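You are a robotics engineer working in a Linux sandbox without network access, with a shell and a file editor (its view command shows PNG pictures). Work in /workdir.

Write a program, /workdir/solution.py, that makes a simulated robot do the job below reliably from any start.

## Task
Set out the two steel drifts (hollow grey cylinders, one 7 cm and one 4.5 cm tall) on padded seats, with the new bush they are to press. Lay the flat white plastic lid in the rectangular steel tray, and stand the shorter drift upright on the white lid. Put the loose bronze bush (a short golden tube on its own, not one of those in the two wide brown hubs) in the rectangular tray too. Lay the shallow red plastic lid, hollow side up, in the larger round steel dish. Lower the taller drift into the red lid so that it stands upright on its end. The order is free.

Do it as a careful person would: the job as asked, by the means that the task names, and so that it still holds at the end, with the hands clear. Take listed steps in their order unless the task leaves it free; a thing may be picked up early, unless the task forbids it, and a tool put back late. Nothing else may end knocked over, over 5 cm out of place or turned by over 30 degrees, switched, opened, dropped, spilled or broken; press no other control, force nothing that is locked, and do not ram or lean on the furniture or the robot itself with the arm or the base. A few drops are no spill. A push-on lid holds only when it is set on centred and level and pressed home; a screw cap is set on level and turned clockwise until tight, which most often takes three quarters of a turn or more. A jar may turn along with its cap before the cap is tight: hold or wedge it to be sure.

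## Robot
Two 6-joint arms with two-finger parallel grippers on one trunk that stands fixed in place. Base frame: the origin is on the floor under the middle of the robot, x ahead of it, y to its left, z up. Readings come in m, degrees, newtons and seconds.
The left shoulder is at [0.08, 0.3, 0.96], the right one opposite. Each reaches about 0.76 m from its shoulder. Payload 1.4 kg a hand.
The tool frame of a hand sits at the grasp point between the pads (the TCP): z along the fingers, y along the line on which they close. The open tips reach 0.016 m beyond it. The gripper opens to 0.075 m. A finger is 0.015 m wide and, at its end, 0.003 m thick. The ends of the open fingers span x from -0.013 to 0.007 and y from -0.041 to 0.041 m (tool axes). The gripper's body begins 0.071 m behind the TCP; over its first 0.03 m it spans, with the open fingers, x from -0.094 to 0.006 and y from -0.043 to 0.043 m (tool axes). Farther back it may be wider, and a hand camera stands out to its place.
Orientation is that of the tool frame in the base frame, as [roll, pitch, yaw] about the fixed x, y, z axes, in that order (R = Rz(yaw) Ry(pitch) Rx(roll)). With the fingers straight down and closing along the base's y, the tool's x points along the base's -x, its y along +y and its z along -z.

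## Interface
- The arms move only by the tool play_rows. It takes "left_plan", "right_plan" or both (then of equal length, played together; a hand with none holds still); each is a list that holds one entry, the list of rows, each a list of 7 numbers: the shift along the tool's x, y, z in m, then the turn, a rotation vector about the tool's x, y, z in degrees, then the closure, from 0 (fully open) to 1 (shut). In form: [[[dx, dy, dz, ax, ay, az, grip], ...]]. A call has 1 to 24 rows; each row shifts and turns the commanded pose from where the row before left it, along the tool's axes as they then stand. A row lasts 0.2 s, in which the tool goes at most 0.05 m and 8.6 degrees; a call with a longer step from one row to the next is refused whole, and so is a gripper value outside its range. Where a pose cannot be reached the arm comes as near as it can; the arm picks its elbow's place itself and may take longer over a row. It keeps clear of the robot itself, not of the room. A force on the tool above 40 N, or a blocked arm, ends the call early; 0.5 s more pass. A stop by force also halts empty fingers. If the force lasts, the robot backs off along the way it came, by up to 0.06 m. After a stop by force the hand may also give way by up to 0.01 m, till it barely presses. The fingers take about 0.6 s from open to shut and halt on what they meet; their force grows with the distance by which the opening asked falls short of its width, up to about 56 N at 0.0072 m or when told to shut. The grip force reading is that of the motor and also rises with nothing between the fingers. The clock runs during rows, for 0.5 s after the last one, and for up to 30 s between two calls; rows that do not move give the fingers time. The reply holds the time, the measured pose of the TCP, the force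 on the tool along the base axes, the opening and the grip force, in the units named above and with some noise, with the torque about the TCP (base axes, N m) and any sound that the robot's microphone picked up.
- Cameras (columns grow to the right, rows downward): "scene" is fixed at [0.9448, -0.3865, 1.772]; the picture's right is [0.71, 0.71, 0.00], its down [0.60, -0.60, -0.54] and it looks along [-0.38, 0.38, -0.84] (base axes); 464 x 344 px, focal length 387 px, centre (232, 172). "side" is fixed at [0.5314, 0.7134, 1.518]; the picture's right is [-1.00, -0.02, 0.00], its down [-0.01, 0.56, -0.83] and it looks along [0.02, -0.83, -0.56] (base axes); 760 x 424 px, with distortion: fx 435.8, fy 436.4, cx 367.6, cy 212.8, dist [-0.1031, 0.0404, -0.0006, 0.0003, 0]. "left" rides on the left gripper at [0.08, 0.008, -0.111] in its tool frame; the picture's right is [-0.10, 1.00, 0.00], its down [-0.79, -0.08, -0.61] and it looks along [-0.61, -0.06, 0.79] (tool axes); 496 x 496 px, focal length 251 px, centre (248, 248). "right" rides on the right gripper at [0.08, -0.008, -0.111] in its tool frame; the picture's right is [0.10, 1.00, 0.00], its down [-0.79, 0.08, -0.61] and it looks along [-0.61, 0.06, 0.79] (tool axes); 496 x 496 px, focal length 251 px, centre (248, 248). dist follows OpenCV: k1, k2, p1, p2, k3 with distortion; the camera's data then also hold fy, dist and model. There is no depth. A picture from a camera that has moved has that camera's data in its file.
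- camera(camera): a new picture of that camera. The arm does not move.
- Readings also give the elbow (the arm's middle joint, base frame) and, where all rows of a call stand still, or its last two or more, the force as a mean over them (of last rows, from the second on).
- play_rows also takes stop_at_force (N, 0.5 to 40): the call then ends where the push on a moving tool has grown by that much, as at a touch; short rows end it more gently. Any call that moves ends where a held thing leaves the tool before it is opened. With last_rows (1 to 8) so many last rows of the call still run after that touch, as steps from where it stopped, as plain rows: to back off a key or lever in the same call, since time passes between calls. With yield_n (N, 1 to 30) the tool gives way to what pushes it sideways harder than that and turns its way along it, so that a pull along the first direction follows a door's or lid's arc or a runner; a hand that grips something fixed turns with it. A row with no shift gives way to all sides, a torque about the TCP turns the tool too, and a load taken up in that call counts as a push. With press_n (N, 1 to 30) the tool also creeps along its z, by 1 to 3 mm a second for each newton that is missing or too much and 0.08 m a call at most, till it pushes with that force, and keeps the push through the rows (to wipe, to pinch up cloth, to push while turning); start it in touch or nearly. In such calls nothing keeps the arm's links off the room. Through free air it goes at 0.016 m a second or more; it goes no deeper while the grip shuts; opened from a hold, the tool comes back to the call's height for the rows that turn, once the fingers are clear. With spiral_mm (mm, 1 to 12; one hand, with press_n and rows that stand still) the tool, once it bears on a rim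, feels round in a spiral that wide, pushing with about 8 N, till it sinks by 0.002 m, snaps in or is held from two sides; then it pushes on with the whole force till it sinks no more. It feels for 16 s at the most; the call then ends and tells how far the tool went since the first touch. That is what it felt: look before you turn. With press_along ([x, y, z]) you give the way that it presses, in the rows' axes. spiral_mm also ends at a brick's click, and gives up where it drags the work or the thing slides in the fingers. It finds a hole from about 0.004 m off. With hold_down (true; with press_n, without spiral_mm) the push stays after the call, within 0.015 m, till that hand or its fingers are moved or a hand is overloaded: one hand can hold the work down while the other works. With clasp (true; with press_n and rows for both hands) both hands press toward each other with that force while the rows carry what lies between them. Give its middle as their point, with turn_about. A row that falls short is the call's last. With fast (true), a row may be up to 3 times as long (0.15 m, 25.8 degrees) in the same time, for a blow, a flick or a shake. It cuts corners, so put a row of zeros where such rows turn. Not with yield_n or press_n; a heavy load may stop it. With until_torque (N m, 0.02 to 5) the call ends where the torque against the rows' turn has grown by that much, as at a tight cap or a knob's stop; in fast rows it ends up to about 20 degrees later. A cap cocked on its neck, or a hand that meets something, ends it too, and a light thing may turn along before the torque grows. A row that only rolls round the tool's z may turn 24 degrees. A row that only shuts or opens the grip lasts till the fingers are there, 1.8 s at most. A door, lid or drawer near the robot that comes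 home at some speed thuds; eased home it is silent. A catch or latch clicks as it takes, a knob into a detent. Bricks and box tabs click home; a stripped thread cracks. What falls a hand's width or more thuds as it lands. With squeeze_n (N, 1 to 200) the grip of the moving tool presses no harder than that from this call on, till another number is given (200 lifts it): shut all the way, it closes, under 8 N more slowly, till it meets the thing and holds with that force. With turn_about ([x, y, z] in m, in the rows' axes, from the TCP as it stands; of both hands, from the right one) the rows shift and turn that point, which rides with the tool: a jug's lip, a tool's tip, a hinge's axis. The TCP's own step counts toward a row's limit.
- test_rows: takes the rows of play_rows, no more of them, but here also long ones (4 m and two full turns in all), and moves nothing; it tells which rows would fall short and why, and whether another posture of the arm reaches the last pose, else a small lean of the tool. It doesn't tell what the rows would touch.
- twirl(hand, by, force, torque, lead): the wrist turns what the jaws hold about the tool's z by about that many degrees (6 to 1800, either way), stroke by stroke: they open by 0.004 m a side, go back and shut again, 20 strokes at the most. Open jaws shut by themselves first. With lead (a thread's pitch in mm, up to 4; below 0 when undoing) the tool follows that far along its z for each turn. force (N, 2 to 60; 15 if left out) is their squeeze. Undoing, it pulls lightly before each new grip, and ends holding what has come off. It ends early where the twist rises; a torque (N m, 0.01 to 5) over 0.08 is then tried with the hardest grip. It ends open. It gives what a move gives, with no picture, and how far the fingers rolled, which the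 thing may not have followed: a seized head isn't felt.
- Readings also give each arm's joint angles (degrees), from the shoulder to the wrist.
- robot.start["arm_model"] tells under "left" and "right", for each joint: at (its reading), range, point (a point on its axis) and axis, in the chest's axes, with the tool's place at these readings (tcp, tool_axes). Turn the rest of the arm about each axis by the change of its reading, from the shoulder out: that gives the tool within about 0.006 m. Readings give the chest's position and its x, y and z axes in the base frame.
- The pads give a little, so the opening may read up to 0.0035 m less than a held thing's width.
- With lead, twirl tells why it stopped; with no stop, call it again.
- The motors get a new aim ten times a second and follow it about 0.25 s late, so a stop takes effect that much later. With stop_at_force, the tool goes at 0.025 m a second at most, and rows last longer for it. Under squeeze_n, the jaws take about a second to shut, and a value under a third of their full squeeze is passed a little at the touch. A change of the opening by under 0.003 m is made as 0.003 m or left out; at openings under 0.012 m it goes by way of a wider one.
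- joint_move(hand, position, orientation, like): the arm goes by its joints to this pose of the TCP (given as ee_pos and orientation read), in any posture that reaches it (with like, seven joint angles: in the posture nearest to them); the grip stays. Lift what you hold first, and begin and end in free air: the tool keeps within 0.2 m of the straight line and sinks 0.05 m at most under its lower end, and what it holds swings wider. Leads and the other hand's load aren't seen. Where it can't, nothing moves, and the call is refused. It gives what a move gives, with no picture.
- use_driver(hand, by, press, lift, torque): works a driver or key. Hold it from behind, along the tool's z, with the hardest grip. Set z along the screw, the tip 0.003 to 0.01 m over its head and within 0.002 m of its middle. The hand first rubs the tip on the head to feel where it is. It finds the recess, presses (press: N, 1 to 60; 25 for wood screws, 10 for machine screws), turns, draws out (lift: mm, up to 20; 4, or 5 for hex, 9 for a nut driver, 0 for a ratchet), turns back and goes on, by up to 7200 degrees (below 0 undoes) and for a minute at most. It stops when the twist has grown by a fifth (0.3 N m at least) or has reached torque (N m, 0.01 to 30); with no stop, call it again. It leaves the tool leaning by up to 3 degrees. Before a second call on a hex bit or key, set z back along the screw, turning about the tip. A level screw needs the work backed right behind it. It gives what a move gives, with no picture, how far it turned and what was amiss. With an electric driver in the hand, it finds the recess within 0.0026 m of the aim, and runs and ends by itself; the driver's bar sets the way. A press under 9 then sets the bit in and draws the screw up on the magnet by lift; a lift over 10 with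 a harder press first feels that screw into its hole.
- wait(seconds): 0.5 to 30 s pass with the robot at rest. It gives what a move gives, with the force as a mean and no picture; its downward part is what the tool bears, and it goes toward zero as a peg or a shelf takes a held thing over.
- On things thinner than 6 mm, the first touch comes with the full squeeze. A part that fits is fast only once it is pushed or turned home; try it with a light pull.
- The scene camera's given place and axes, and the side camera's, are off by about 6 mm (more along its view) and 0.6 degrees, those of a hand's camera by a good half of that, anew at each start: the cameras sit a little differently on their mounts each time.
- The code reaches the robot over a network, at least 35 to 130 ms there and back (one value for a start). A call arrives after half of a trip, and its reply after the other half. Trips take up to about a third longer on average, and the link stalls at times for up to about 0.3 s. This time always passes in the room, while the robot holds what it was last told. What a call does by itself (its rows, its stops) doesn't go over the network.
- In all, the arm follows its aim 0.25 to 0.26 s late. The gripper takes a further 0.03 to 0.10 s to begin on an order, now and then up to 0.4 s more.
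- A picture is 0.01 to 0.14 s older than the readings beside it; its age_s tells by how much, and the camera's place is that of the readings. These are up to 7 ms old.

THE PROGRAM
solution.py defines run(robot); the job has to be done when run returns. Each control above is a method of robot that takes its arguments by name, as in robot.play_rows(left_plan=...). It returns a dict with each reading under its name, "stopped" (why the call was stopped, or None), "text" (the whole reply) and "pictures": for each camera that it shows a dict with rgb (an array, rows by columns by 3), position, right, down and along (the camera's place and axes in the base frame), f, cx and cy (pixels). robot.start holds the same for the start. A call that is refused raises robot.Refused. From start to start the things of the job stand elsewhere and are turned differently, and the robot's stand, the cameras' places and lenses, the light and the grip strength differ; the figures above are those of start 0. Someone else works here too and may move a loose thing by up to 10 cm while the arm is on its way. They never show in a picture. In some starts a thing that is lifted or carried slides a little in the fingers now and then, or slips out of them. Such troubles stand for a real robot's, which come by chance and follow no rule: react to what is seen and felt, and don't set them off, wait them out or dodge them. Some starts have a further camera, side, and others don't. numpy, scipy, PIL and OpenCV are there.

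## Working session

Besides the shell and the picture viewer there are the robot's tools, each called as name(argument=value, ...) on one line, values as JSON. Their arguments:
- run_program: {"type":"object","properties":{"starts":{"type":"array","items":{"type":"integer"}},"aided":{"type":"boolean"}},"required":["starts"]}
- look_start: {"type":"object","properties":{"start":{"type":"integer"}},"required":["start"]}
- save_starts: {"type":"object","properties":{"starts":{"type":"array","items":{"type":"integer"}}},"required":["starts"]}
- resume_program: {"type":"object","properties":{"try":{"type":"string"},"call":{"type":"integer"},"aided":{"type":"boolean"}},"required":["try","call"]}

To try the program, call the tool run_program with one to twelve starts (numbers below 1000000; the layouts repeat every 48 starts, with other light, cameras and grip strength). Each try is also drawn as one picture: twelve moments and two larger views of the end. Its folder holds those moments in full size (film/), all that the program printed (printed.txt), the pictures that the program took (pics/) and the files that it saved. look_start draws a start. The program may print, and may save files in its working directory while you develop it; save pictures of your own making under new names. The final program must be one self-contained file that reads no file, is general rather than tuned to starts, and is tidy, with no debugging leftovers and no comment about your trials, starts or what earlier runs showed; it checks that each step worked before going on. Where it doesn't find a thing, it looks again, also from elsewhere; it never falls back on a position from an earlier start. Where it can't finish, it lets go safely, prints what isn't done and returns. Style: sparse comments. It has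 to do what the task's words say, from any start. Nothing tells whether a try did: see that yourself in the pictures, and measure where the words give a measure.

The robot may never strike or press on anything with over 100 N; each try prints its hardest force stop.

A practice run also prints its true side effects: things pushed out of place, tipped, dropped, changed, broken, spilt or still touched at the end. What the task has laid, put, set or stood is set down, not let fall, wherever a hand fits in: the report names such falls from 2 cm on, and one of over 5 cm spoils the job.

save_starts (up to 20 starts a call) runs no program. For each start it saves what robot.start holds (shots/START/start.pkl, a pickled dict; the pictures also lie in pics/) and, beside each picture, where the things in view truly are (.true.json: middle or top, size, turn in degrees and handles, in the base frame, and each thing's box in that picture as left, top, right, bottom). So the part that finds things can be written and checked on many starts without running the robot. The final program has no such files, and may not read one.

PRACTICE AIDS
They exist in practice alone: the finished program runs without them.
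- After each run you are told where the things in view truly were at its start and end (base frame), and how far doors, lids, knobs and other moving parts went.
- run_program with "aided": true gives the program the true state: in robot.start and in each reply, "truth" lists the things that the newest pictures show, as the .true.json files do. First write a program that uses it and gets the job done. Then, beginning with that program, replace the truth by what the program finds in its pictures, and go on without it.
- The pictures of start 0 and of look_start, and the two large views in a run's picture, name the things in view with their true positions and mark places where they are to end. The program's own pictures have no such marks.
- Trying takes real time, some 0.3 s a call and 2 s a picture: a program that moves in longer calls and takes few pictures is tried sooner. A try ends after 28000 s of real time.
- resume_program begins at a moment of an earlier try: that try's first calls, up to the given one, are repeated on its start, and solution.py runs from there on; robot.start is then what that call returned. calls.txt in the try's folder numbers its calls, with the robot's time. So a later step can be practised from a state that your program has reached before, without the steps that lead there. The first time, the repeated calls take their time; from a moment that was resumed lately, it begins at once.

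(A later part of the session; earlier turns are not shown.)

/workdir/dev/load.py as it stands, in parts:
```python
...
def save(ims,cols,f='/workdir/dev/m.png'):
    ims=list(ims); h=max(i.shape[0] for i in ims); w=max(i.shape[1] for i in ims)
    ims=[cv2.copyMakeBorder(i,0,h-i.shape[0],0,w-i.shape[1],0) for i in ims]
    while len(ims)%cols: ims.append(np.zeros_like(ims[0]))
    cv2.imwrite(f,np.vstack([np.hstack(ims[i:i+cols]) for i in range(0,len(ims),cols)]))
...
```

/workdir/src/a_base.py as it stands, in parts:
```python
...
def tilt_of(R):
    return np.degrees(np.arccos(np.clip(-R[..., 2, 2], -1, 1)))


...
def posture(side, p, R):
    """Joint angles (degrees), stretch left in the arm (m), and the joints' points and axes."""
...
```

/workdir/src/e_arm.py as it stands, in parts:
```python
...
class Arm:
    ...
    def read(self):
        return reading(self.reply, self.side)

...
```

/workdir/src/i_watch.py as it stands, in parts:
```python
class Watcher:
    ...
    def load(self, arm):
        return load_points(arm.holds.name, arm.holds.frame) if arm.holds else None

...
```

```bash
cd /workdir && for f in dev/xl.py dev/e8.py dev/load.py dev/tr.py dev/mk.sh dev/pm.py; do echo "## $f"; cat $f; done; ls runs | tail -8; ls runs/014_start2 | head -20
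```

```text
## dev/xl.py
import pickle
np.set_printoptions(precision=4, suppress=True, linewidth=200)
def say(*a): print(*a,file=open('out.txt','a'))
LOG=[]; TRUTH={}; MOVES=[]; J=[]; FRESH={}
class Spy:
    def __init__(s,robot): s.r=robot; s.start=robot.start; s.Refused=robot.Refused; s.rd={k:v for k,v in robot.start.items() if k not in('pictures','text','truth','arm_model')}; TRUTH.update(truths(robot.start.get('truth',[]))); s.n=0
    def camera(s,**k):
        r=s.r.camera(**k); s.n+=1; r['rd']=dict(s.rd); r.pop('text',0); FRESH.clear(); FRESH.update(truths(r.get('truth',[]))); TRUTH.update(FRESH)
        if J: w=J[0].world; r['state']=dict(x=w.x.copy(),cov=w.cov.copy(),level=dict(w.level),holds={k:tuple(a.holds) if a.holds else None for k,a in J[0].arms.items()},last=dict(w.last_seen))
        r['known']=dict(TRUTH); LOG.append((s.n,k['camera'],r)); return r
    def play_rows(s,**k):
        r=s.r.play_rows(**k); s.n+=1; s.rd={a:v for a,v in r.items() if a not in('pictures','text','truth')}
        if r['stopped']: say('   STOP',s.n,r['stopped'][:140])
        x=[l for l in r['text'].split('\n') if not l.startswith(('left','right','chest','time','stop','truth')) and l.strip()]
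        if x: say('   TEXT',s.n,str(x)[:200])
        return r
    def test_rows(s,**k): s.n+=1; return s.r.test_rows(**k)
    def dump(s): pickle.dump((s.start,LOG,MOVES),open('log.pkl','wb'))
_play=Arm.play
def play(s,poses,**o):
    ok=_play(s,poses,**o); MOVES.append((s.robot.n,s.side,s.command,s.goal,s.read(),s.pose(),s.reply[s.side+'_force'],s.gap)); return ok
Arm.play=play
def brief(x):
    if isinstance(x,tuple) and len(x)==2 and np.shape(x[1])==(3,3): return '%s az%.0f t%.0f'%(np.round(x[0],3),np.degrees(np.arctan2(x[1][1,2],x[1][0,2])),tilt_of(x[1]))
    if isinstance(x,float): return '%.4f'%x
    return x
def note(s,*a): say('#%d'%s.robot.n,*map(brief,a))
Watcher.note=note
def show(a,tag=''):
    p,R=a.pose(); q,Q=a.read(); L=a.reply
    say(f"  {tag} #{a.robot.n} {a.side[0]}",p,'t%.1f'%tilt_of(R),'err',np.round((q-a.goal[0])*1e3),'F',np.round(L[a.side+'_force']),'gap',a.gap,L[a.side+'_finger_force'],'slack %.0f/%.0f'%(posture(a.side,q,Q)[1]*1e3,posture(a.side,p,R)[1]*1e3))
def wrap(cls,name):
    f=getattr(cls,name)
    def g(s,arm,*a,**k):
        try: return f(s,arm,*a,**k)
        finally: show(arm,name)
    setattr(cls,name,g)
for n in ('grasp','release','bear_down'): wrap(Handler,n)
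## dev/e8.py
SEATS={'white lid':'tray','bush':'tray','short drift':'white lid','red lid':'dish','tall drift':'red lid'}
class Aided(Handler):
    def fix(s):
        w=s.world; held=[a.holds.name for a in s.arms.values() if a.holds]
        for n,t in FRESH.items():
            if n not in held: w.assume(n,np.r_[t[0][:2],w.surface(t[0],n)],0.0006,t[1])
    def watch(s,arm):
        v=s.picture(arm); s.fix(); f=s.world.update(v); x=''
        if arm.holds and arm.holds.name in FRESH:
            n=arm.holds.name; p,R=arm.pose(); c=(TRUTH[n][3]-p)@R-(arm.holds.frame[0]+arm.holds.frame[1][:,2]*SHAPES[n][1]/2); x='held off %s tilt %s'%(np.round(c*1e3),TRUTH[n][2])
        say('   see',s.robot.n,' '.join('%s%.2f/%d'%(k[:2],*v) for k,v in f.items()),'d',np.round((arm.pose()[0]-arm.read()[0])*1e3),x)
def run(robot):
    r=Spy(robot); j=Aided(r); J.append(j); w=j.world
    FRESH.update({k:TRUTH[k] for k in SHAPES if k in TRUTH}); j.fix(); w.edge=w.place('tray')[0]-.2
    home={}
    try:
        for side,a in j.arms.items():
            p,R=a.pose(); home[side]=(p+[-.03,0,.18],attitude(0,40))
            a.move((p+[-.03,0,.09],attitude(0,10)),home[side],(np.array([w.edge-.03,.19*SIGN[side],1.07]),attitude(-8*SIGN[side],35)))
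            j.watch(a); a.move(home[side])
        for n,seat in SEATS.items():
            a=j.arms['left' if n in('red lid','tall drift') else 'right']
            for k in range(2):
              try:
                if n=='white lid':
                    if w.past_edge(w.place(n))>.022: j.draw_to_edge(a)
                    say('inset',w.past_edge(w.place(n))); j.pinch(a); j.lay(a)
                else:
                    sc,pose=plan_carry(a,n,spots_on(w,n,seat)); j.note('CARRY',n,sc,pose)
                    j.take(a,n,pose); j.set_down(a,lambda:spots_on(w,n,seat))
                say('DONE',n,TRUTH[n][3]-TRUTH[seat][0],TRUTH[n][2],w.seat(n)); break
              except Setback as e:
                say('SETBACK',r.n,e); show(a); j.picture(a); r.camera(camera='scene'); a.holds=None; a.set_gap(.075); j.cross(a,home[a.side]); r.camera(camera='scene'); j.fix(); say(TRUTH[n])
                if TRUTH[n][2]>20 or n not in w.level: break
            if n in('short drift','tall drift'): j.cross(a,home[a.side])
        r.camera(camera='scene')
    finally: r.dump()
## dev/load.py
import glob,pickle,json,time,sys,os
for f in sorted(glob.glob('/workdir/src/*.py')): exec(compile(open(f).read(),f,'exec'))
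exec(open('/workdir/dev/tr.py').read())
def overlay(w,view,k=1,names=None):
    im=cv2.resize(view.rgb[:,:,::-1],None,fx=k,fy=k,interpolation=cv2.INTER_CUBIC)
    for n in names or w.level:
        for u in w.edges(view,n,w.x)[2]: cv2.circle(im,tuple(np.int32((u+.5)*k)),1,(0,255,0),-1)
    return im
def save(ims,cols,f='/workdir/dev/m.png'):
    ims=list(ims); h=max(i.shape[0] for i in ims); w=max(i.shape[1] for i in ims)
    ims=[cv2.copyMakeBorder(i,0,h-i.shape[0],0,w-i.shape[1],0) for i in ims]
    while len(ims)%cols: ims.append(np.zeros_like(ims[0]))
    cv2.imwrite(f,np.vstack([np.hstack(ims[i:i+cols]) for i in range(0,len(ims),cols)]))
def start(s): return pickle.load(open(f'/workdir/shots/{s}/start.pkl','rb'))
def true_things(s):
    T={}
    for f in glob.glob(f'/workdir/shots/{s}/pics/*.true.json'): T.update(truths(json.load(open(f))['things']))
    return T
class Stub:
    def __init__(s,st): s.start=st
## dev/tr.py
def truths(T):
    out={}
    for t in T:
        if t['name']=='steel parts tray' and 'top' in t and 'tray' not in out: out['tray']=(np.r_[t['top'][:2],.9],np.radians((t.get('yaw',0)+180)%180-90),0,np.array(t['top']))
        if 'centre' not in t or 'size' not in t: continue
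        n={'tub lid':'white lid','red lid':'red lid','spare bronze bush':'bush','steel parts dish':'dish','steel parts tray':'tray'}.get(t['name'])
        if t['name']=='bush drift': n='tall drift' if max(t['size'])>0.06 else 'short drift'
        if n: out[n]=(np.r_[t['centre'][:2],t['foot_top_z'][0]],np.radians((t.get('yaw',0)+180)%180-90) if n=='tray' else 0.0,t.get('tilt'),np.array(t['centre']))
    return out
## dev/mk.sh
#!/bin/bash
cd /workdir
cat src/[a-j]_*.py dev/tr.py dev/xl.py $1 > solution.py
## dev/pm.py
import sys,cv2,glob,numpy as np
run=sys.argv[1]; names=sys.argv[2].split(','); cols=int(sys.argv[3]); H=int(sys.argv[4]) if len(sys.argv)>4 else 496
ims=[]
for n in names:
  for f in sorted(glob.glob(f'runs/{run}*/pics/{n}*.png')):
    im=cv2.imread(f); im=cv2.resize(im,(int(im.shape[1]*H/im.shape[0]),H),interpolation=cv2.INTER_AREA if H<im.shape[0] else cv2.INTER_CUBIC)
    cv2.putText(im,f.split('/')[-1][:-4],(5,20),0,0.6,(0,255,255),2); ims.append(im)
rows=[np.hstack(ims[i:i+cols]) for i in range(0,len(ims),cols)]
w=max(r.shape[1] for r in rows)
cv2.imwrite('dev/m.png',np.vstack([cv2.copyMakeBorder(r,0,0,0,w-r.shape[1],0) for r in rows]))
008_start0
009_start1
009_start2
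010_start0
011_start0
012_start0
013_start0
014_start2
calls.txt
film
film.png
log.pkl
out.txt
pics
printed.txt
solution.py
```

run_program(starts=[0,1,6,16,24,36], aided=true)

```text
start 0: the program ran to its end; ended at 235 s after 179 calls; force stops 0; side effects: none; picture: runs/015_start0/film.png
truly, at the start (base frame, m): tub lid middle [0.582, -0.313, 0.902], turned -95.0 degrees; steel parts tray top [0.73, -0.18, 0.902], turned -90.0 degrees; bush drift middle [0.591, -0.034, 0.922], turned 74.0 degrees; spare bronze bush middle [0.59, -0.18, 0.91], turned -90.0 degrees; red lid middle [0.687, 0.234, 0.906], turned 77.0 degrees; dish top [0.73, 0.04, 0.914], turned -90.0 degrees; bush drift middle [0.558, 0.115, 0.935], turned 132.0 degrees; red lid top [0.687, 0.234, 0.904], turned 77.0 degrees; steel parts tray middle [0.73, -0.18, 0.928], turned -90.0 degrees; hex key middle [0.704, -0.534, 0.902], turned -175.0 degrees; steel parts dish middle [0.73, 0.04, 0.921], turned -90.0 degrees
truly, at the end (base frame, m): tub lid middle [0.74, -0.149, 0.906], turned -93.0 degrees; steel parts tray top [0.73, -0.18, 0.902], turned -90.0 degrees; bush drift middle [0.736, -0.147, 0.931], turned 60.0 degrees; spare bronze bush middle [0.725, -0.226, 0.914], turned -113.0 degrees; red lid middle [0.709, 0.049, 0.92], turned 77.0 degrees; dish top [0.73, 0.04, 0.914], turned -90.0 degrees; bush drift middle [0.702, 0.05, 0.953], turned 132.0 degrees; red lid top [0.709, 0.049, 0.918], turned 77.0 degrees; steel parts tray middle [0.73, -0.18, 0.928], turned -90.0 degrees; hex key middle [0.704, -0.534, 0.902], turned -175.0 degrees
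truly, parts that move: pliers handle turns from 0 (shut) to 24 (open) degrees: -0 at the start, -0 to -0 on the way, -0 at the end; test key slides from 0 (shut) to 2 (open) mm: -0 at the start, -0 to -0 on the way, -0 at the end; tester on key slides from 0 (shut) to 2 (open) mm: -0 at the start, -0 to -0 on the way, -0 at the end; bath heat key slides from 0 (shut) to 2 (open) mm: -0 at the start, -0 to -0 on the way, -0 at the end; bath start key slides from 0 (shut) to 2 (open) mm: -0 at the start, -0 to -0 on the way, -0 at the end

start 1: the program ran to its end; ended at 228 s after 177 calls; force stops 0; side effects: none; picture: runs/015_start1/film.png
truly, at the start (base frame, m): tub lid middle [0.58, -0.302, 0.902], turned 170.0 degrees; steel parts tray top [0.73, -0.18, 0.902], turned -90.0 degrees; bush drift middle [0.6, -0.111, 0.922], turned -19.0 degrees; spare bronze bush middle [0.59, -0.18, 0.91], turned -90.0 degrees; red lid middle [0.608, 0.229, 0.906], turned 56.0 degrees; dish top [0.711, 0.033, 0.914], turned -96.0 degrees; bush drift middle [0.585, 0.013, 0.935], turned 68.0 degrees; red lid top [0.608, 0.229, 0.904], turned 56.0 degrees; steel parts tray middle [0.73, -0.18, 0.928], turned -90.0 degrees; hex key middle [0.704, -0.534, 0.902], turned -175.0 degrees; steel parts dish middle [0.711, 0.033, 0.921], turned -96.0 degrees
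truly, at the end (base frame, m): tub lid middle [0.752, -0.15, 0.906], turned 166.0 degrees; steel parts tray top [0.73, -0.18, 0.902], turned -90.0 degrees; bush drift middle [0.741, -0.147, 0.931], turned -26.0 degrees; spare bronze bush middle [0.728, -0.217, 0.914], turned -105.0 degrees; red lid middle [0.717, 0.031, 0.92], turned 45.0 degrees; dish top [0.711, 0.033, 0.914], turned -96.0 degrees; bush drift middle [0.725, 0.028, 0.953], turned 75.0 degrees; red lid top [0.717, 0.031, 0.918], turned 45.0 degrees; steel parts tray middle [0.73, -0.18, 0.928], turned -90.0 degrees; hex key middle [0.704, -0.534, 0.902], turned -175.0 degrees
truly, parts that move: pliers handle turns from 0 (shut) to 24 (open) degrees: -0 at the start, -0 to -0 on the way, -0 at the end; test key slides from 0 (shut) to 2 (open) mm: -0 at the start, -0 to -0 on the way, -0 at the end; tester on key slides from 0 (shut) to 2 (open) mm: -0 at the start, -0 to -0 on the way, -0 at the end

start 6: the program ran to its end; ended at 246 s after 189 calls; force stops 0; side effects: none; picture: runs/015_start6/film.png
truly, at the start (base frame, m): tub lid middle [0.58, -0.252, 0.902], turned 32.0 degrees; steel parts tray top [0.73, -0.13, 0.902], turned -90.0 degrees; bush drift middle [0.597, -0.069, 0.922], turned -142.0 degrees; spare bronze bush middle [0.59, -0.13, 0.91], turned -90.0 degrees; red lid middle [0.664, 0.309, 0.906], turned -12.0 degrees; dish top [0.73, 0.09, 0.914], turned -90.0 degrees; bush drift middle [0.55, 0.165, 0.935], turned 15.0 degrees; red lid top [0.664, 0.309, 0.904], turned -12.0 degrees; hex key middle [0.704, -0.484, 0.902], turned -175.0 degrees; steel parts tray middle [0.73, -0.13, 0.928], turned -90.0 degrees; steel parts dish middle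 [0.73, 0.09, 0.921], turned -90.0 degrees
truly, at the end (base frame, m): tub lid middle [0.744, -0.099, 0.906], turned 19.0 degrees; steel parts tray top [0.73, -0.13, 0.902], turned -90.0 degrees; bush drift middle [0.736, -0.11, 0.931], turned -149.0 degrees; spare bronze bush middle [0.717, -0.169, 0.914], turned -121.0 degrees; red lid middle [0.729, 0.089, 0.92], turned -33.0 degrees; dish top [0.73, 0.09, 0.914], turned -90.0 degrees; bush drift middle [0.732, 0.087, 0.953], turned 13.0 degrees; red lid top [0.729, 0.089, 0.918], turned -33.0 degrees; hex key middle [0.704, -0.484, 0.902], turned -175.0 degrees; steel parts tray middle [0.73, -0.13, 0.928], turned -90.0 degrees
truly, parts that move: pliers handle turns from 0 (shut) to 24 (open) degrees: -0 at the start, -0 to -0 on the way, -0 at the end; test key slides from 0 (shut) to 2 (open) mm: -0 at the start, -0 to -0 on the way, -0 at the end; tester on key slides from 0 (shut) to 2 (open) mm: -0 at the start, -0 to -0 on the way, -0 at the end; bath heat key slides from 0 (shut) to 2 (open) mm: -0 at the start, -0 to -0 on the way, -0 at the end; bath start key slides from 0 (shut) to 2 (open) mm: -0 at the start, -0 to -0 on the way, -0 at the end

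start 16: the program ran to its end; ended at 221 s after 173 calls; force stops 0; side effects: none; picture: runs/015_start16/film.png
truly, at the start (base frame, m): tub lid middle [0.577, -0.261, 0.902], turned -12.0 degrees; steel parts tray top [0.73, -0.18, 0.902], turned -90.0 degrees; bush drift middle [0.615, -0.05, 0.922], turned -129.0 degrees; spare bronze bush middle [0.59, -0.18, 0.91], turned -90.0 degrees; red lid middle [0.571, 0.222, 0.906], turned 120.0 degrees; dish top [0.73, 0.04, 0.914], turned -90.0 degrees; bush drift middle [0.594, 0.061, 0.935], turned -17.0 degrees; red lid top [0.571, 0.222, 0.904], turned 120.0 degrees; steel parts tray middle [0.73, -0.18, 0.928], turned -90.0 degrees; hex key middle [0.704, -0.534, 0.902], turned -175.0 degrees; steel parts dish middle [0.73, 0.04, 0.921], turned -90.0 degrees
truly, at the end (base frame, m): tub lid middle [0.749, -0.147, 0.906], turned -13.0 degrees; steel parts tray top [0.729, -0.18, 0.902], turned -90.0 degrees; bush drift middle [0.751, -0.146, 0.931], turned -141.0 degrees; spare bronze bush middle [0.729, -0.217, 0.914], turned -105.0 degrees; red lid middle [0.724, 0.043, 0.92], turned 98.0 degrees; dish top [0.73, 0.04, 0.914], turned -90.0 degrees; bush drift middle [0.727, 0.044, 0.953], turned -14.0 degrees; red lid top [0.724, 0.043, 0.918], turned 98.0 degrees; steel parts tray middle [0.729, -0.18, 0.928], turned -90.0 degrees; hex key middle [0.704, -0.534, 0.902], turned -175.0 degrees
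truly, parts that move: pliers handle turns from 0 (shut) to 24 (open) degrees: -0 at the start, -0 to -0 on the way, -0 at the end; test key slides from 0 (shut) to 2 (open) mm: -0 at the start, -0 to -0 on the way, -0 at the end; tester on key slides from 0 (shut) to 2 (open) mm: -0 at the start, -0 to -0 on the way, -0 at the end; bath heat key slides from 0 (shut) to 2 (open) mm: -0 at the start, -0 to -0 on the way, -0 at the end

start 24: the program ran to its end; ended at 231 s after 167 calls; force stops 0; side effects: none; picture: runs/015_start24/film.png
truly, at the start (base frame, m): tub lid middle [0.584, -0.235, 0.902], turned 83.0 degrees; steel parts tray top [0.73, -0.08, 0.902], turned -90.0 degrees; bush drift middle [0.594, 0.065, 0.922], turned 31.0 degrees; spare bronze bush middle [0.59, -0.08, 0.91], turned -90.0 degrees; red lid middle [0.6, 0.281, 0.906], turned -34.0 degrees; dish top [0.73, 0.14, 0.914], turned -90.0 degrees; bush drift middle [0.601, 0.169, 0.935], turned -144.0 degrees; red lid top [0.6, 0.281, 0.904], turned -34.0 degrees; hex key middle [0.704, -0.434, 0.902], turned -175.0 degrees; steel parts dish middle [0.73, 0.14, 0.921], turned -90.0 degrees; steel parts tray middle [0.73, -0.08, 0.928], turned -90.0 degrees; ring pliers middle [0.844, -0.428, 0.906], turned -90.0 degrees
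truly, at the end (base frame, m): tub lid middle [0.742, -0.051, 0.906], turned 77.0 degrees; steel parts tray top [0.73, -0.08, 0.902], turned -90.0 degrees; bush drift middle [0.735, -0.053, 0.931], turned 14.0 degrees; spare bronze bush middle [0.734, -0.128, 0.914], turned -114.0 degrees; red lid middle [0.725, 0.149, 0.92], turned -57.0 degrees; dish top [0.73, 0.14, 0.914], turned -90.0 degrees; bush drift middle [0.726, 0.149, 0.953], turned -144.0 degrees; red lid top [0.725, 0.149, 0.918], turned -57.0 degrees; hex key middle [0.704, -0.434, 0.902], turned -175.0 degrees; steel parts dish middle [0.73, 0.14, 0.921], turned -90.0 degrees
truly, parts that move: pliers handle turns from 0 (shut) to 24 (open) degrees: -0 at the start, -0 to -0 on the way, -0 at the end; test key slides from 0 (shut) to 2 (open) mm: -0 at the start, -0 to -0 on the way, -0 at the end; tester on key slides from 0 (shut) to 2 (open) mm: -0 at the start, -0 to -0 on the way, -0 at the end

start 36: the program ran to its end; ended at 206 s after 162 calls; force stops 0; side effects: none; picture: runs/015_start36/film.png
truly, at the start (base frame, m): tub lid middle [0.45, -0.25, 0.902], turned -90.0 degrees; steel parts tray top [0.58, -0.13, 0.902], turned -90.0 degrees; bush drift middle [0.455, -0.021, 0.922], turned -40.0 degrees; spare bronze bush middle [0.44, -0.13, 0.91], turned -90.0 degrees; red lid middle [0.45, 0.327, 0.906], turned -141.0 degrees; dish top [0.58, 0.09, 0.914], turned -90.0 degrees; bush drift middle [0.424, 0.065, 0.935], turned -34.0 degrees; red lid top [0.45, 0.327, 0.904], turned -141.0 degrees; hex key middle [0.554, -0.484, 0.902], turned -175.0 degrees; steel parts tray middle [0.58, -0.13, 0.928], turned -90.0 degrees; steel parts dish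 middle [0.58, 0.09, 0.921], turned -90.0 degrees; ring pliers middle [0.694, -0.478, 0.906], turned -90.0 degrees; pliers handle middle [0.681, -0.526, 0.906], turned to -0.0 degrees (shut 0.0, open 24.0); funnel middle [0.73, 0.19, 0.962], turned -90.0 degrees
truly, at the end (base frame, m): tub lid middle [0.6, -0.102, 0.906], turned -81.0 degrees; steel parts tray top [0.58, -0.13, 0.902], turned -90.0 degrees; bush drift middle [0.601, -0.102, 0.931], turned -54.0 degrees; spare bronze bush middle [0.586, -0.179, 0.914], turned -115.0 degrees; red lid middle [0.588, 0.084, 0.92], turned -167.0 degrees; dish top [0.58, 0.09, 0.914], turned -90.0 degrees; bush drift middle [0.591, 0.085, 0.953], turned -23.0 degrees; red lid top [0.588, 0.084, 0.918], turned -167.0 degrees; hex key middle [0.554, -0.484, 0.902], turned -175.0 degrees; steel parts tray middle [0.58, -0.13, 0.928], turned -90.0 degrees; steel parts dish middle [0.58, 0.09, 0.921], turned -90.0 degrees
truly, parts that move: pliers handle turns from 0 (shut) to 24 (open) degrees: -0 at the start, -0 to -0 on the way, -0 at the end; test key slides from 0 (shut) to 2 (open) mm: -0 at the start, -0 to -0 on the way, -0 at the end; tester on key slides from 0 (shut) to 2 (open) mm: -0 at the start, -0 to -0 on the way, -0 at the end
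```

```bash
cd /workdir; for d in runs/015_*; do echo "== $d"; grep -E "SETBACK|STOP|TEXT|held off|inset|CARRY" $d/out.txt | sed -e 's/see \([0-9]*\).* held off/\1 held/' | tr '\n' ';' | tr -s ' ' | cut -c1-1300; echo; done
```

```text
== runs/015_start0
inset 0.01916936980289996; 34 held [ 1. 12. -20.] tilt 37;#44 CARRY bush 0.0054 [ 0.582 -0.182 0.922] az13 t58; 58 held [-0. -2. -1.] tilt 1; 60 held [-18. 1. -12.] tilt 2; 64 held [ 3. -1. -4.] tilt 1;#73 CARRY short drift 0.0114 [ 0.586 -0.037 0.936] az27 t61; 87 held [-1. 0. -1.] tilt 1; 89 held [-21. -0. -9.] tilt 3; 93 held [ 0. -4. -6.] tilt 1;#102 CARRY red lid 0.0008 [0.68 0.235 0.918] az-6 t52; 115 held [-0. 0. -1.] tilt 1; 117 held [-1. 1. -1.] tilt 13; 121 held [-0. -0. -1.] tilt 12;#127 CARRY tall drift 0.0111 [0.551 0.118 0.956] az-20 t67; 142 held [ 2. -0. 0.] tilt 1; 144 held [34. 2. 2.] tilt 3; STOP 146 stopped in row 4 (left hand): the arm was blocked; the commanded pose is now the measured one;SETBACK 146 the hand was stopped;#151 CARRY tall drift 0.0111 [0.705 0.052 0.974] az-21 t67; 168 held [1. 0. 1.] tilt 1; 170 held [ 1. -2. 1.] tilt 1; STOP 172 stopped in row 4 (left hand): the arm was blocked; the commanded pose is now the measured one;SETBACK 172 the hand was stopped;

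== runs/015_start1
inset 0.024147866705141796; 34 held [1. 0. 5.] tilt 39;#45 CARRY bush 0.0078 [ 0.583 -0.182 0.922] az13 t55; 61 held [1. 0. 0.] tilt 0; 63 held [-1. 1. -1.] tilt 0; 70 held [-3. -0. -2.] tilt 0;#75 CARRY short drift 0.0102 [ 0.594 -0.113 0.936] az19 t61; 90 held [-1. -1. -1.] tilt 0; 92 held [-2. 2. 0.] tilt 1; 96 held [-4. 1. -2.] tilt 0;#108 CARRY red lid 0.0074 [0.6 0.23 0.917] az-7 t55; 125 held [-0. -1. 2.] tilt 1; 127 held [-1. 3. 2.] tilt 6; 130 held [-3. 2. 1.] tilt 6;#138 CARRY tall drift 0.0111 [0.579 0.017 0.956] az-29 t67; 152 held [ 0. -1. 1.] tilt 1; 154 held [ 5. -0. 2.] tilt 1; 161 held [-12. -1. -0.] tilt 1;

== runs/015_start16
inset 0.022150411108871282; 33 held [ 3. -4. -3.] tilt 39;#49 CARRY bush 0.0082 [ 0.583 -0.182 0.922] az13 t55; 66 held [ 1. 0. -1.] tilt 0; 68 held [ 1. -1. -2.] tilt 1; 72 held [-1. -1. -2.] tilt 1;#77 CARRY short drift 0.0105 [ 0.609 -0.052 0.936] az24 t61; 95 held [ 1. -1. -2.] tilt 1; 97 held [ 4. -0. -1.] tilt 1; 102 held [-2. -0. -2.] tilt 0;#113 CARRY red lid 0.0012 [0.564 0.223 0.918] az-9 t52; 126 held [1. 2. 1.] tilt 1; 128 held [-3. 0. 2.] tilt 13; 135 held [-3. -2. 1.] tilt 11;#140 CARRY tall drift 0.0111 [0.588 0.064 0.956] az-24 t67; 156 held [0. 0. 1.] tilt 1; 158 held [ 3. -1. 0.] tilt 1; 164 held [-0. 2. 0.] tilt 0;

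== runs/015_start24
inset 0.02118362630281745; 32 held [-1. -1. 0.] tilt 37;#44 CARRY bush 0.0025 [ 0.582 -0.083 0.922] az23 t58; 57 held [-1. -1. -1.] tilt 0; 59 held [-4. -2. 2.] tilt 1; 66 held [-4. -4. 2.] tilt 0;#75 CARRY short drift 0.0026 [0.588 0.061 0.935] az34 t64; 93 held [2. 0. 0.] tilt 1; 95 held [-1. -1. -2.] tilt 2; 102 held [ 3. -1. -1.] tilt 0;#108 CARRY red lid 0.0050 [0.594 0.281 0.918] az-2 t49; 125 held [ 2. -0. -3.] tilt 0; 127 held [ 0. 1. -5.] tilt 9; 131 held [ 2. 0. -4.] tilt 8;#140 CARRY tall drift 0.0114 [0.595 0.171 0.957] az-14 t61; 154 held [ 1. -0. -0.] tilt 1; 156 held [ 1. 0. -0.] tilt 0; 159 held [ 0. 0. -1.] tilt 0;

== runs/015_start36
inset 0.020456114106984502; 34 held [-1. -2. -5.] tilt 39;#46 CARRY bush 0.0108 [ 0.434 -0.133 0.923] az24 t49; 59 held [ 0. -1. -1.] tilt 0; 61 held [ 2. -1. -5.] tilt 1; 64 held [ 3. -2. -3.] tilt 1;#70 CARRY short drift 0.0120 [ 0.452 -0.023 0.938] az35 t49; 84 held [ 2. -0. -0.] tilt 2; 86 held [-0. 0. -2.] tilt 1; 89 held [ 1. 0. -2.] tilt 0;#97 CARRY red lid 0.0117 [0.445 0.327 0.919] az4 t43; 116 held [-0. 0. -0.] tilt 0; 118 held [ 0. -1. -3.] tilt 1; 125 held [ 0. -1. -3.] tilt 0;#133 CARRY tall drift 0.0120 [0.421 0.067 0.959] az-33 t49; 149 held [ 1. -1. -0.] tilt 1; 151 held [ 0. 1. -0.] tilt 1; 154 held [1. 1. 0.] tilt 1;

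== runs/015_start6
inset 0.0171998074462818; 32 held [ 3. -2. -5.] tilt 39;#40 CARRY bush 0.0054 [ 0.584 -0.134 0.923] az34 t52; 57 held [ 1. 0. -1.] tilt 0; 59 held [ 1. -1. -4.] tilt 3; 63 held [ 6. -1. -2.] tilt 2;#72 CARRY short drift 0.0086 [ 0.591 -0.071 0.936] az23 t61; 88 held [ 0. 2. -1.] tilt 2; 90 held [ 1. -1. -3.] tilt 1; 97 held [ 3. -1. -1.] tilt 0;#104 CARRY red lid 0.0052 [0.658 0.309 0.918] az1 t49; STOP 118 stopped in row 6 (left hand): the held thing left the tool; the commanded pose is now the measured one;SETBACK 118 the hand was stopped;#123 CARRY red lid 0.0052 [0.646 0.311 0.918] az1 t49; 137 held [ 1. 0. -2.] tilt 0; 139 held [ 1. -2. -1.] tilt 13; 145 held [ 0. -1. -1.] tilt 12;#154 CARRY tall drift 0.0112 [0.543 0.167 0.956] az-15 t64; 168 held [ 0. -1. -0.] tilt 0; 170 held [ 4. -1. -1.] tilt 1; 177 held [ 1. -1. -1.] tilt 1;
```

View /workdir/runs/015_start16/film.png

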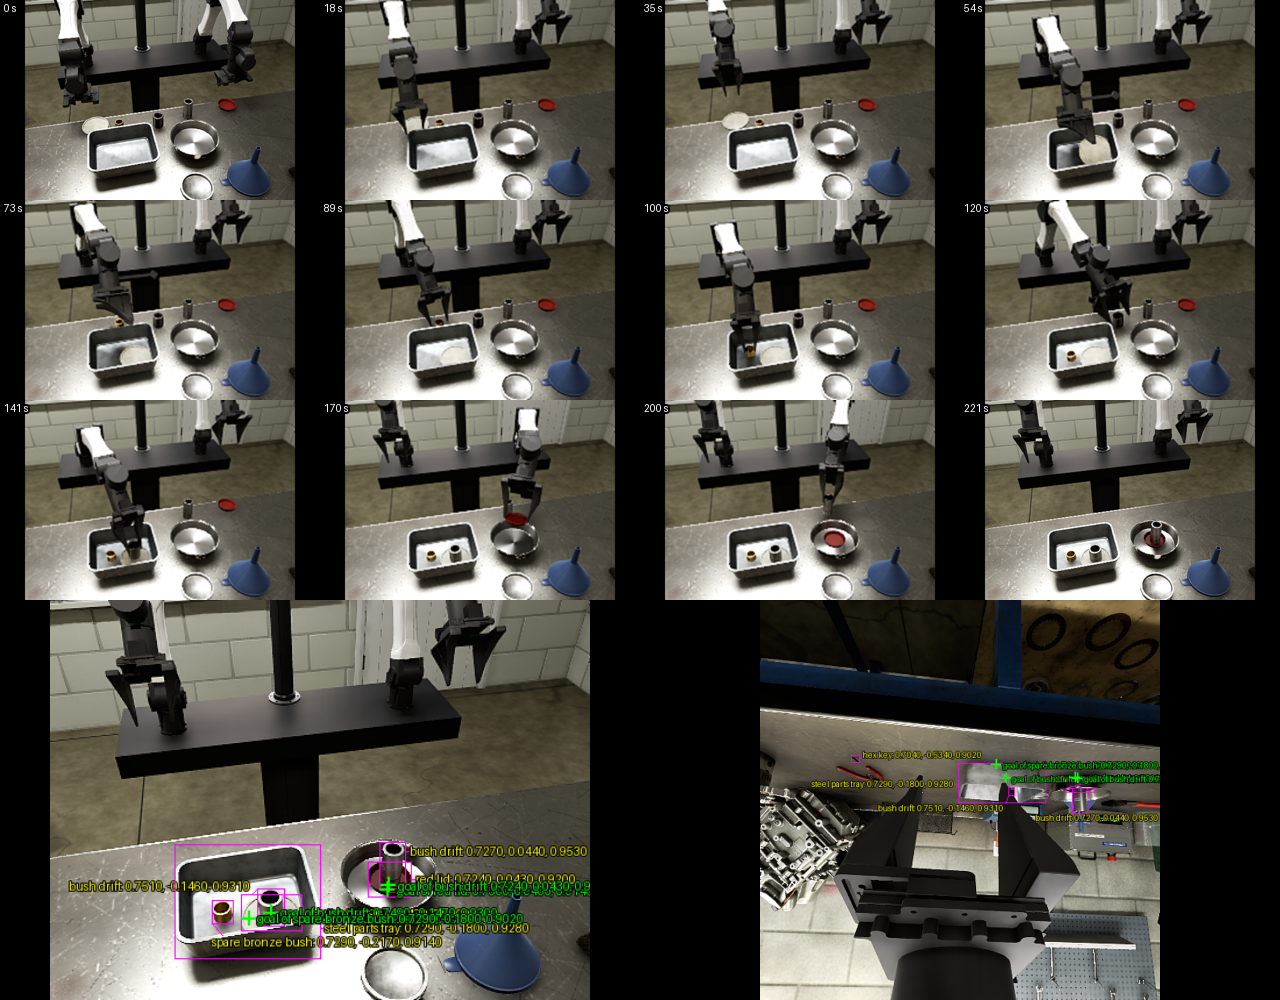

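```bash
cd /workdir && cat > /tmp/v1.py <<'E'
exec(open('/workdir/dev/load.py').read())
ims=[]
for d in sorted(glob.glob('runs/015_*')):
    st,LOG,MOVES=pickle.load(open(d+'/log.pkl','rb'))
    for n,cam,r in LOG[:2]:
        ims.append(np.ascontiguousarray(r['pictures'][cam]['rgb'][:300][::-1,::-1,::-1]))
    last={}
    for n,cam,r in LOG:
        held=[h[0] for h in r['state']['holds'].values() if h]
        for k,t in r['known'].items():
            if k in last and k not in held and np.linalg.norm(t[3]-last[k][3])>.004: print(d[-7:],n,k,np.round(last[k][3],3),'->',np.round(t[3],3),t[2]) if (t[3][2]<.94 and abs(t[3][2]-last[k][3][2])<.003) else 0
            last[k]=t
save(ims,4)
E
rm -f dev/m.png; python3 /tmp/v1.py; sed -n '/CARRY red/,/CARRY red/p' runs/015_start6/out.txt | head -14 | cut -c1-200; sed -n '/CARRY tall/,$p' runs/015_start0/out.txt | head -16 | cut -c1-200
```

```text
_start0 24 white lid [ 0.582 -0.313  0.902] -> [ 0.549 -0.315  0.902] 0
_start0 101 white lid [ 0.736 -0.15   0.906] -> [ 0.74  -0.149  0.906] 0
_start0 168 red lid [0.72  0.046 0.92 ] -> [0.709 0.049 0.92 ] 0
_start1 12 white lid [ 0.58  -0.302  0.902] -> [ 0.639 -0.365  0.902] 0
_start1 25 white lid [ 0.639 -0.365  0.902] -> [ 0.554 -0.366  0.902] 0
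_start1 175 red lid [0.713 0.032 0.92 ] -> [0.717 0.031 0.92 ] 0
start16 23 white lid [ 0.577 -0.261  0.902] -> [ 0.552 -0.26   0.902] 0
start16 112 white lid [ 0.745 -0.148  0.906] -> [ 0.749 -0.147  0.906] 0
start24 21 white lid [ 0.584 -0.235  0.902] -> [ 0.551 -0.235  0.902] 0
start36 21 white lid [ 0.45  -0.25   0.902] -> [ 0.4   -0.233  0.902] 0
start36 96 white lid [ 0.596 -0.104  0.906] -> [ 0.6   -0.102  0.906] 0
start36 160 red lid [0.581 0.087 0.92 ] -> [0.588 0.084 0.92 ] 0
_start6 9 white lid [ 0.58  -0.252  0.902] -> [ 0.589 -0.3    0.903] 0
_start6 12 white lid [ 0.589 -0.3    0.903] -> [ 0.595 -0.331  0.902] 0
_start6 23 white lid [ 0.595 -0.331  0.902] -> [ 0.547 -0.33   0.902] 0
#104 CARRY red lid 0.0052 [0.658 0.309 0.918] az1 t49
   see 107 di0.53/74 re0.77/58 d [-1. -4. -4.] 
   see 113 di0.69/60 re0.81/58 d [-2. -3. -5.] 
  grasp #117 l [0.6606 0.3097 0.9199] t49.5 err [3. 1. 2.] F [-8. -1.  0.] gap 0.0646 8.6 slack 68/65
   STOP 118 stopped in row 6 (left hand): the held thing left the tool; the commanded pose is now the measured one
SETBACK 118 the hand was stopped
   #118 l [0.6552 0.309  0.9388] t48.1 err [0. 0. 0.] F [-8.  1. -2.] gap 0.0367 0.0 slack 61/57
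(array([0.652, 0.311, 0.9  ]), 0.0, 0, array([0.652, 0.311, 0.906]))
#123 CARRY red lid 0.0052 [0.646 0.311 0.918] az1 t49
#127 CARRY tall drift 0.0111 [0.551 0.118 0.956] az-20 t67
   see 130 di0.39/72 tr0.64/175 sh0.43/51 ta0.31/93 d [ 10.   5. -28.] 
   see 135 di0.40/75 tr0.55/175 ta0.23/93 d [ 10.   5. -29.] 
  grasp #138 l [0.5528 0.117  0.9584] t67.5 err [ 2. -0.  3.] F [-0.  1.  1.] gap 0.0317 56.0 slack 206/189
   see 142 di0.43/56 tr0.63/175 d [ 10.   6. -31.] held off [ 2. -0.  0.] tilt 1
#142 plan tall drift 0.0120 [0.715 0.048 0.976] az-21 t68
   see 144 di0.06/88 tr0.07/80 sh0.08/51 re-0.06/34 d [ 11.   7. -35.] held off [34.  2.  2.] tilt 3
#144 plan tall drift 0.0120 [0.715 0.048 0.976] az-21 t68
   STOP 146 stopped in row 4 (left hand): the arm was blocked; the commanded pose is now the measured one
SETBACK 146 the hand was stopped
   #146 l [0.7106 0.0498 0.9758] t65.0 err [0. 0. 0.] F [-3.  2. -1.] gap 0.0317 55.7 slack 30/14
(array([0.712, 0.049, 0.918]), 0.0, 0, array([0.712, 0.049, 0.953]))
#151 CARRY tall drift 0.0111 [0.705 0.052 0.974] az-21 t67
   see 154 di0.53/76 tr0.74/99 bu0.49/19 sh0.34/56 re0.70/21 ta0.53/82 d [ 13.   8. -31.] 
   see 158 di0.45/90 tr0.77/117 sh0.73/41 ta0.20/76 d [ 12.   9. -32.] 
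  grasp #165 l [0.7061 0.0527 0.974 ] t67.2 err [1. 1. 0.] F [ 5. -3.  1.] gap 0.0317 55.6 slack 46/27
```

View /workdir/dev/m.png

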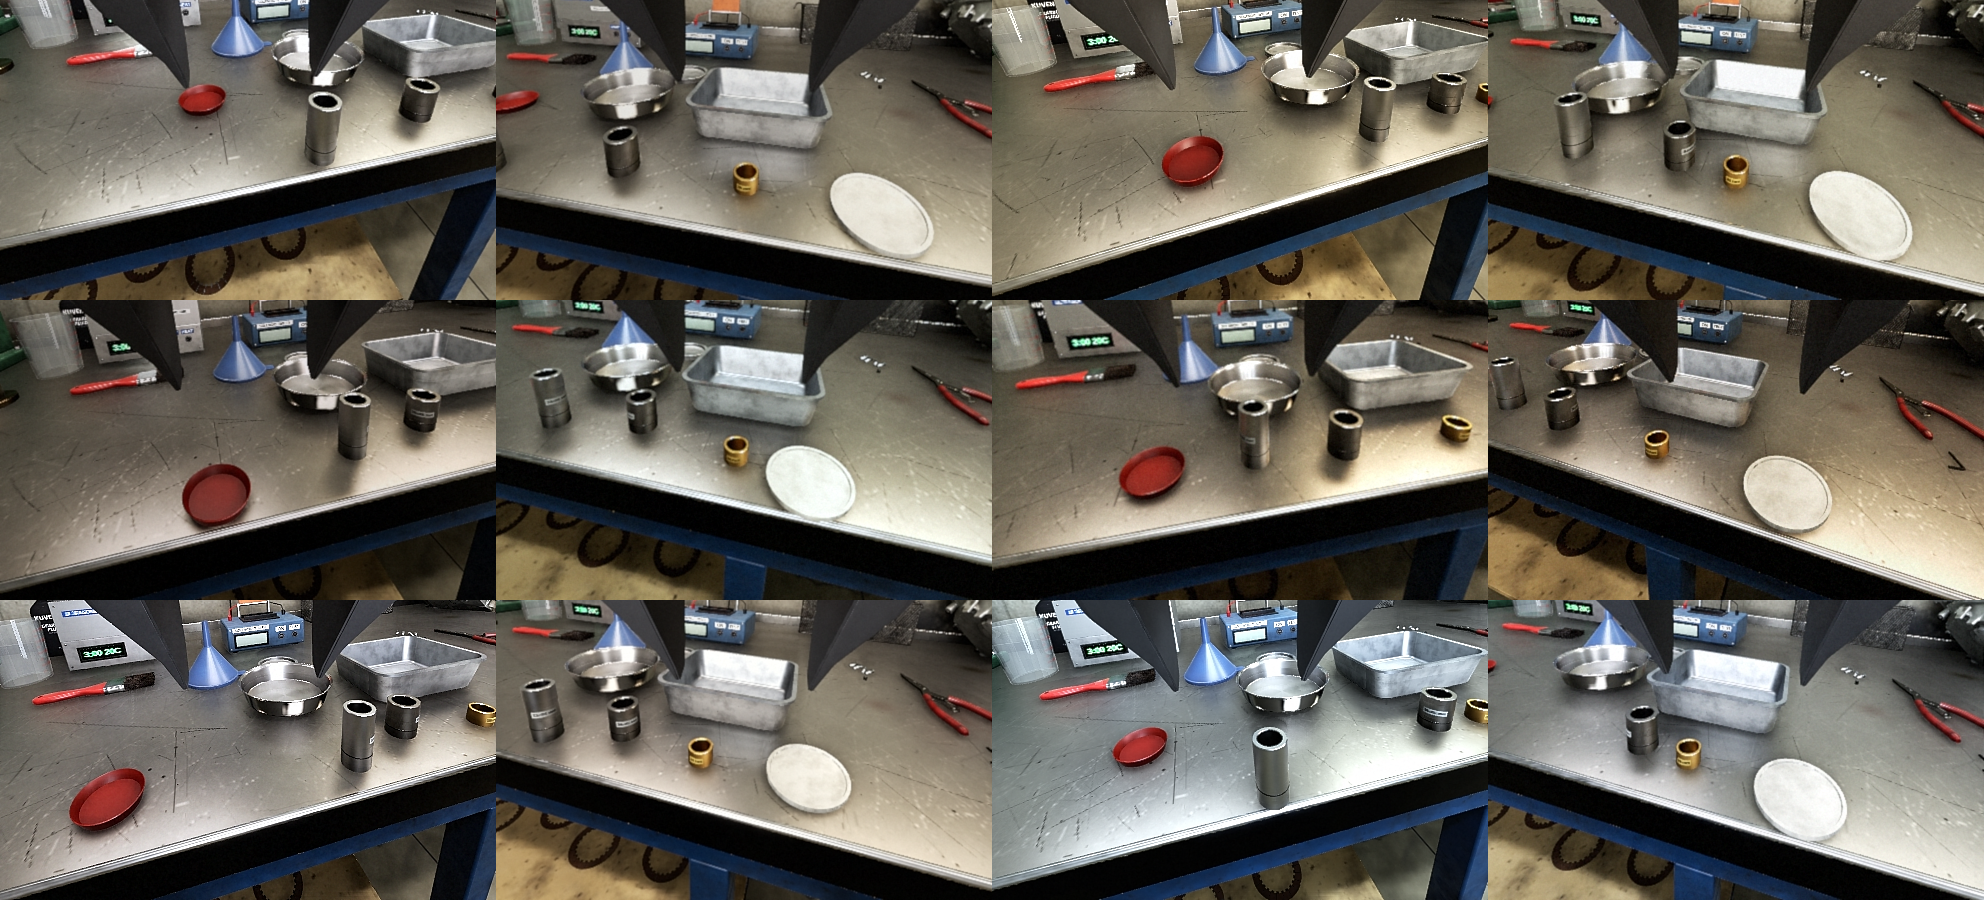

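```bash
cd /workdir
cat > /tmp/v2.py <<'E'
exec(open('/workdir/dev/load.py').read())
np.set_printoptions(precision=3,suppress=True,linewidth=200)
st,LOG,MOVES=pickle.load(open('runs/015_start0/log.pkl','rb'))
for n,side,c,g,r,p,F,gap in MOVES:
    if 138<=n<=146 or 166<=n<=172: print(n,'cmd',c[0],'goal',g[0],'read',r[0],'t %.1f %.1f'%(tilt_of(g[1]),tilt_of(r[1])),'true',p[0],'%.1f'%tilt_of(p[1]),F,'sl %.0f %.0f'%(posture(side,*r)[1]*1e3,posture(side,*p)[1]*1e3))
ims=[]
for n,cam,r in LOG:
    if n in (117,121,144,170):
        print(n,r['rd']['left_joint angles'],r['rd']['left_elbow'],{k:(v[3]) for k,v in r['known'].items() if k in('tall drift','red lid')}, r['rd']['left_ee_pos'])
        ims.append(np.ascontiguousarray(r['pictures'][cam]['rgb'][::-1,::-1,::-1]))
save(ims,4)
E
rm -f dev/m.png; python3 /tmp/v2.py
```

```text
138 cmd [0.543 0.111 0.986] goal [0.541 0.112 0.986] read [0.542 0.112 0.989] t 73.6 74.1 true [0.553 0.117 0.958] 67.5 [-0.4, 1.1, 1.1] sl 206 189
139 cmd [0.54  0.112 1.017] goal [0.54  0.112 1.011] read [0.535 0.114 0.991] t 73.6 70.4 true [0.544 0.12  0.962] 63.8 [0.7, 0.1, -4.9] sl 199 182
140 cmd [0.547 0.111 1.039] goal [0.54  0.112 1.011] read [0.537 0.115 0.996] t 73.6 71.0 true [0.547 0.121 0.967] 64.4 [-0.2, -0.2, -5.6] sl 197 181
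141 cmd [0.549 0.106 1.054] goal [0.54  0.112 1.011] read [0.541 0.11  1.011] t 73.6 73.4 true [0.552 0.116 0.981] 66.8 [-0.5, 0.2, -6.0] sl 194 177
143 cmd [0.71  0.036 1.083] goal [0.702 0.04  1.053] read [0.708 0.041 1.057] t 74.3 75.8 true [0.719 0.049 1.022] 69.0 [-10.9, 5.3, -5.4] sl 20 4
145 cmd [0.706 0.036 1.065] goal [0.705 0.04  1.027] read [0.705 0.04  1.014] t 74.2 72.9 true [0.714 0.048 0.979] 66.2 [11.2, -4.7, -0.7] sl 29 13
146 cmd [0.702 0.042 1.01 ] goal [0.702 0.042 1.01 ] read [0.702 0.042 1.01 ] t 71.7 71.7 true [0.711 0.05  0.976] 65.0 [-2.9, 2.1, -1.1] sl 30 14
166 cmd [0.688 0.044 1.028] goal [0.693 0.042 1.031] read [0.686 0.046 1.008] t 74.1 70.4 true [0.697 0.055 0.977] 63.3 [-3.3, 1.9, -5.0] sl 41 22
167 cmd [0.695 0.04  1.054] goal [0.693 0.042 1.031] read [0.691 0.043 1.031] t 74.1 73.1 true [0.703 0.052 0.999] 66.1 [3.3, -1.3, -2.1] sl 36 17
169 cmd [0.696 0.042 1.042] goal [0.692 0.044 1.022] read [0.693 0.044 1.011] t 74.6 73.5 true [0.703 0.052 0.979] 66.1 [12.1, -5.0, -1.4] sl 44 24
171 cmd [0.695 0.04  1.054] goal [0.692 0.044 1.023] read [0.692 0.043 1.012] t 74.6 73.5 true [0.701 0.05  0.978] 66.0 [9.6, -3.8, -2.9] sl 44 25
172 cmd [0.689 0.045 1.007] goal [0.689 0.045 1.007] read [0.689 0.045 1.007] t 71.5 71.5 true [0.697 0.053 0.973] 64.1 [-1.5, -0.3, -1.1] sl 43 24
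117 [26.4, 46.3, 0.0, 46.4, 16.4, 109.3, 8.2] [0.2492, 0.206, 1.1418] {'red lid': array([0.695, 0.058, 1.031]), 'tall drift': array([0.558, 0.115, 0.935])} [0.6772, 0.049, 1.0726]
121 [26.1, 55.8, 0.0, 45.5, 9.2, 108.8, 8.8] [0.2742, 0.1951, 1.1079] {'red lid': array([0.719, 0.046, 0.955]), 'tall drift': array([0.558, 0.115, 0.935])} [0.7041, 0.0377, 0.9965]
144 [22.2, 51.1, 0.0, 45.3, 7.9, 91.8, 0.4] [0.2689, 0.2149, 1.1261] {'red lid': array([0.72 , 0.046, 0.92 ]), 'tall drift': array([0.715, 0.051, 0.966])} [0.7076, 0.0405, 1.0573]
170 [22.5, 47.0, 0.0, 60.9, -1.3, 91.9, -0.2] [0.2571, 0.218, 1.14] {'red lid': array([0.709, 0.049, 0.92 ]), 'tall drift': array([0.709, 0.048, 0.955])} [0.6928, 0.0442, 1.0114]
```

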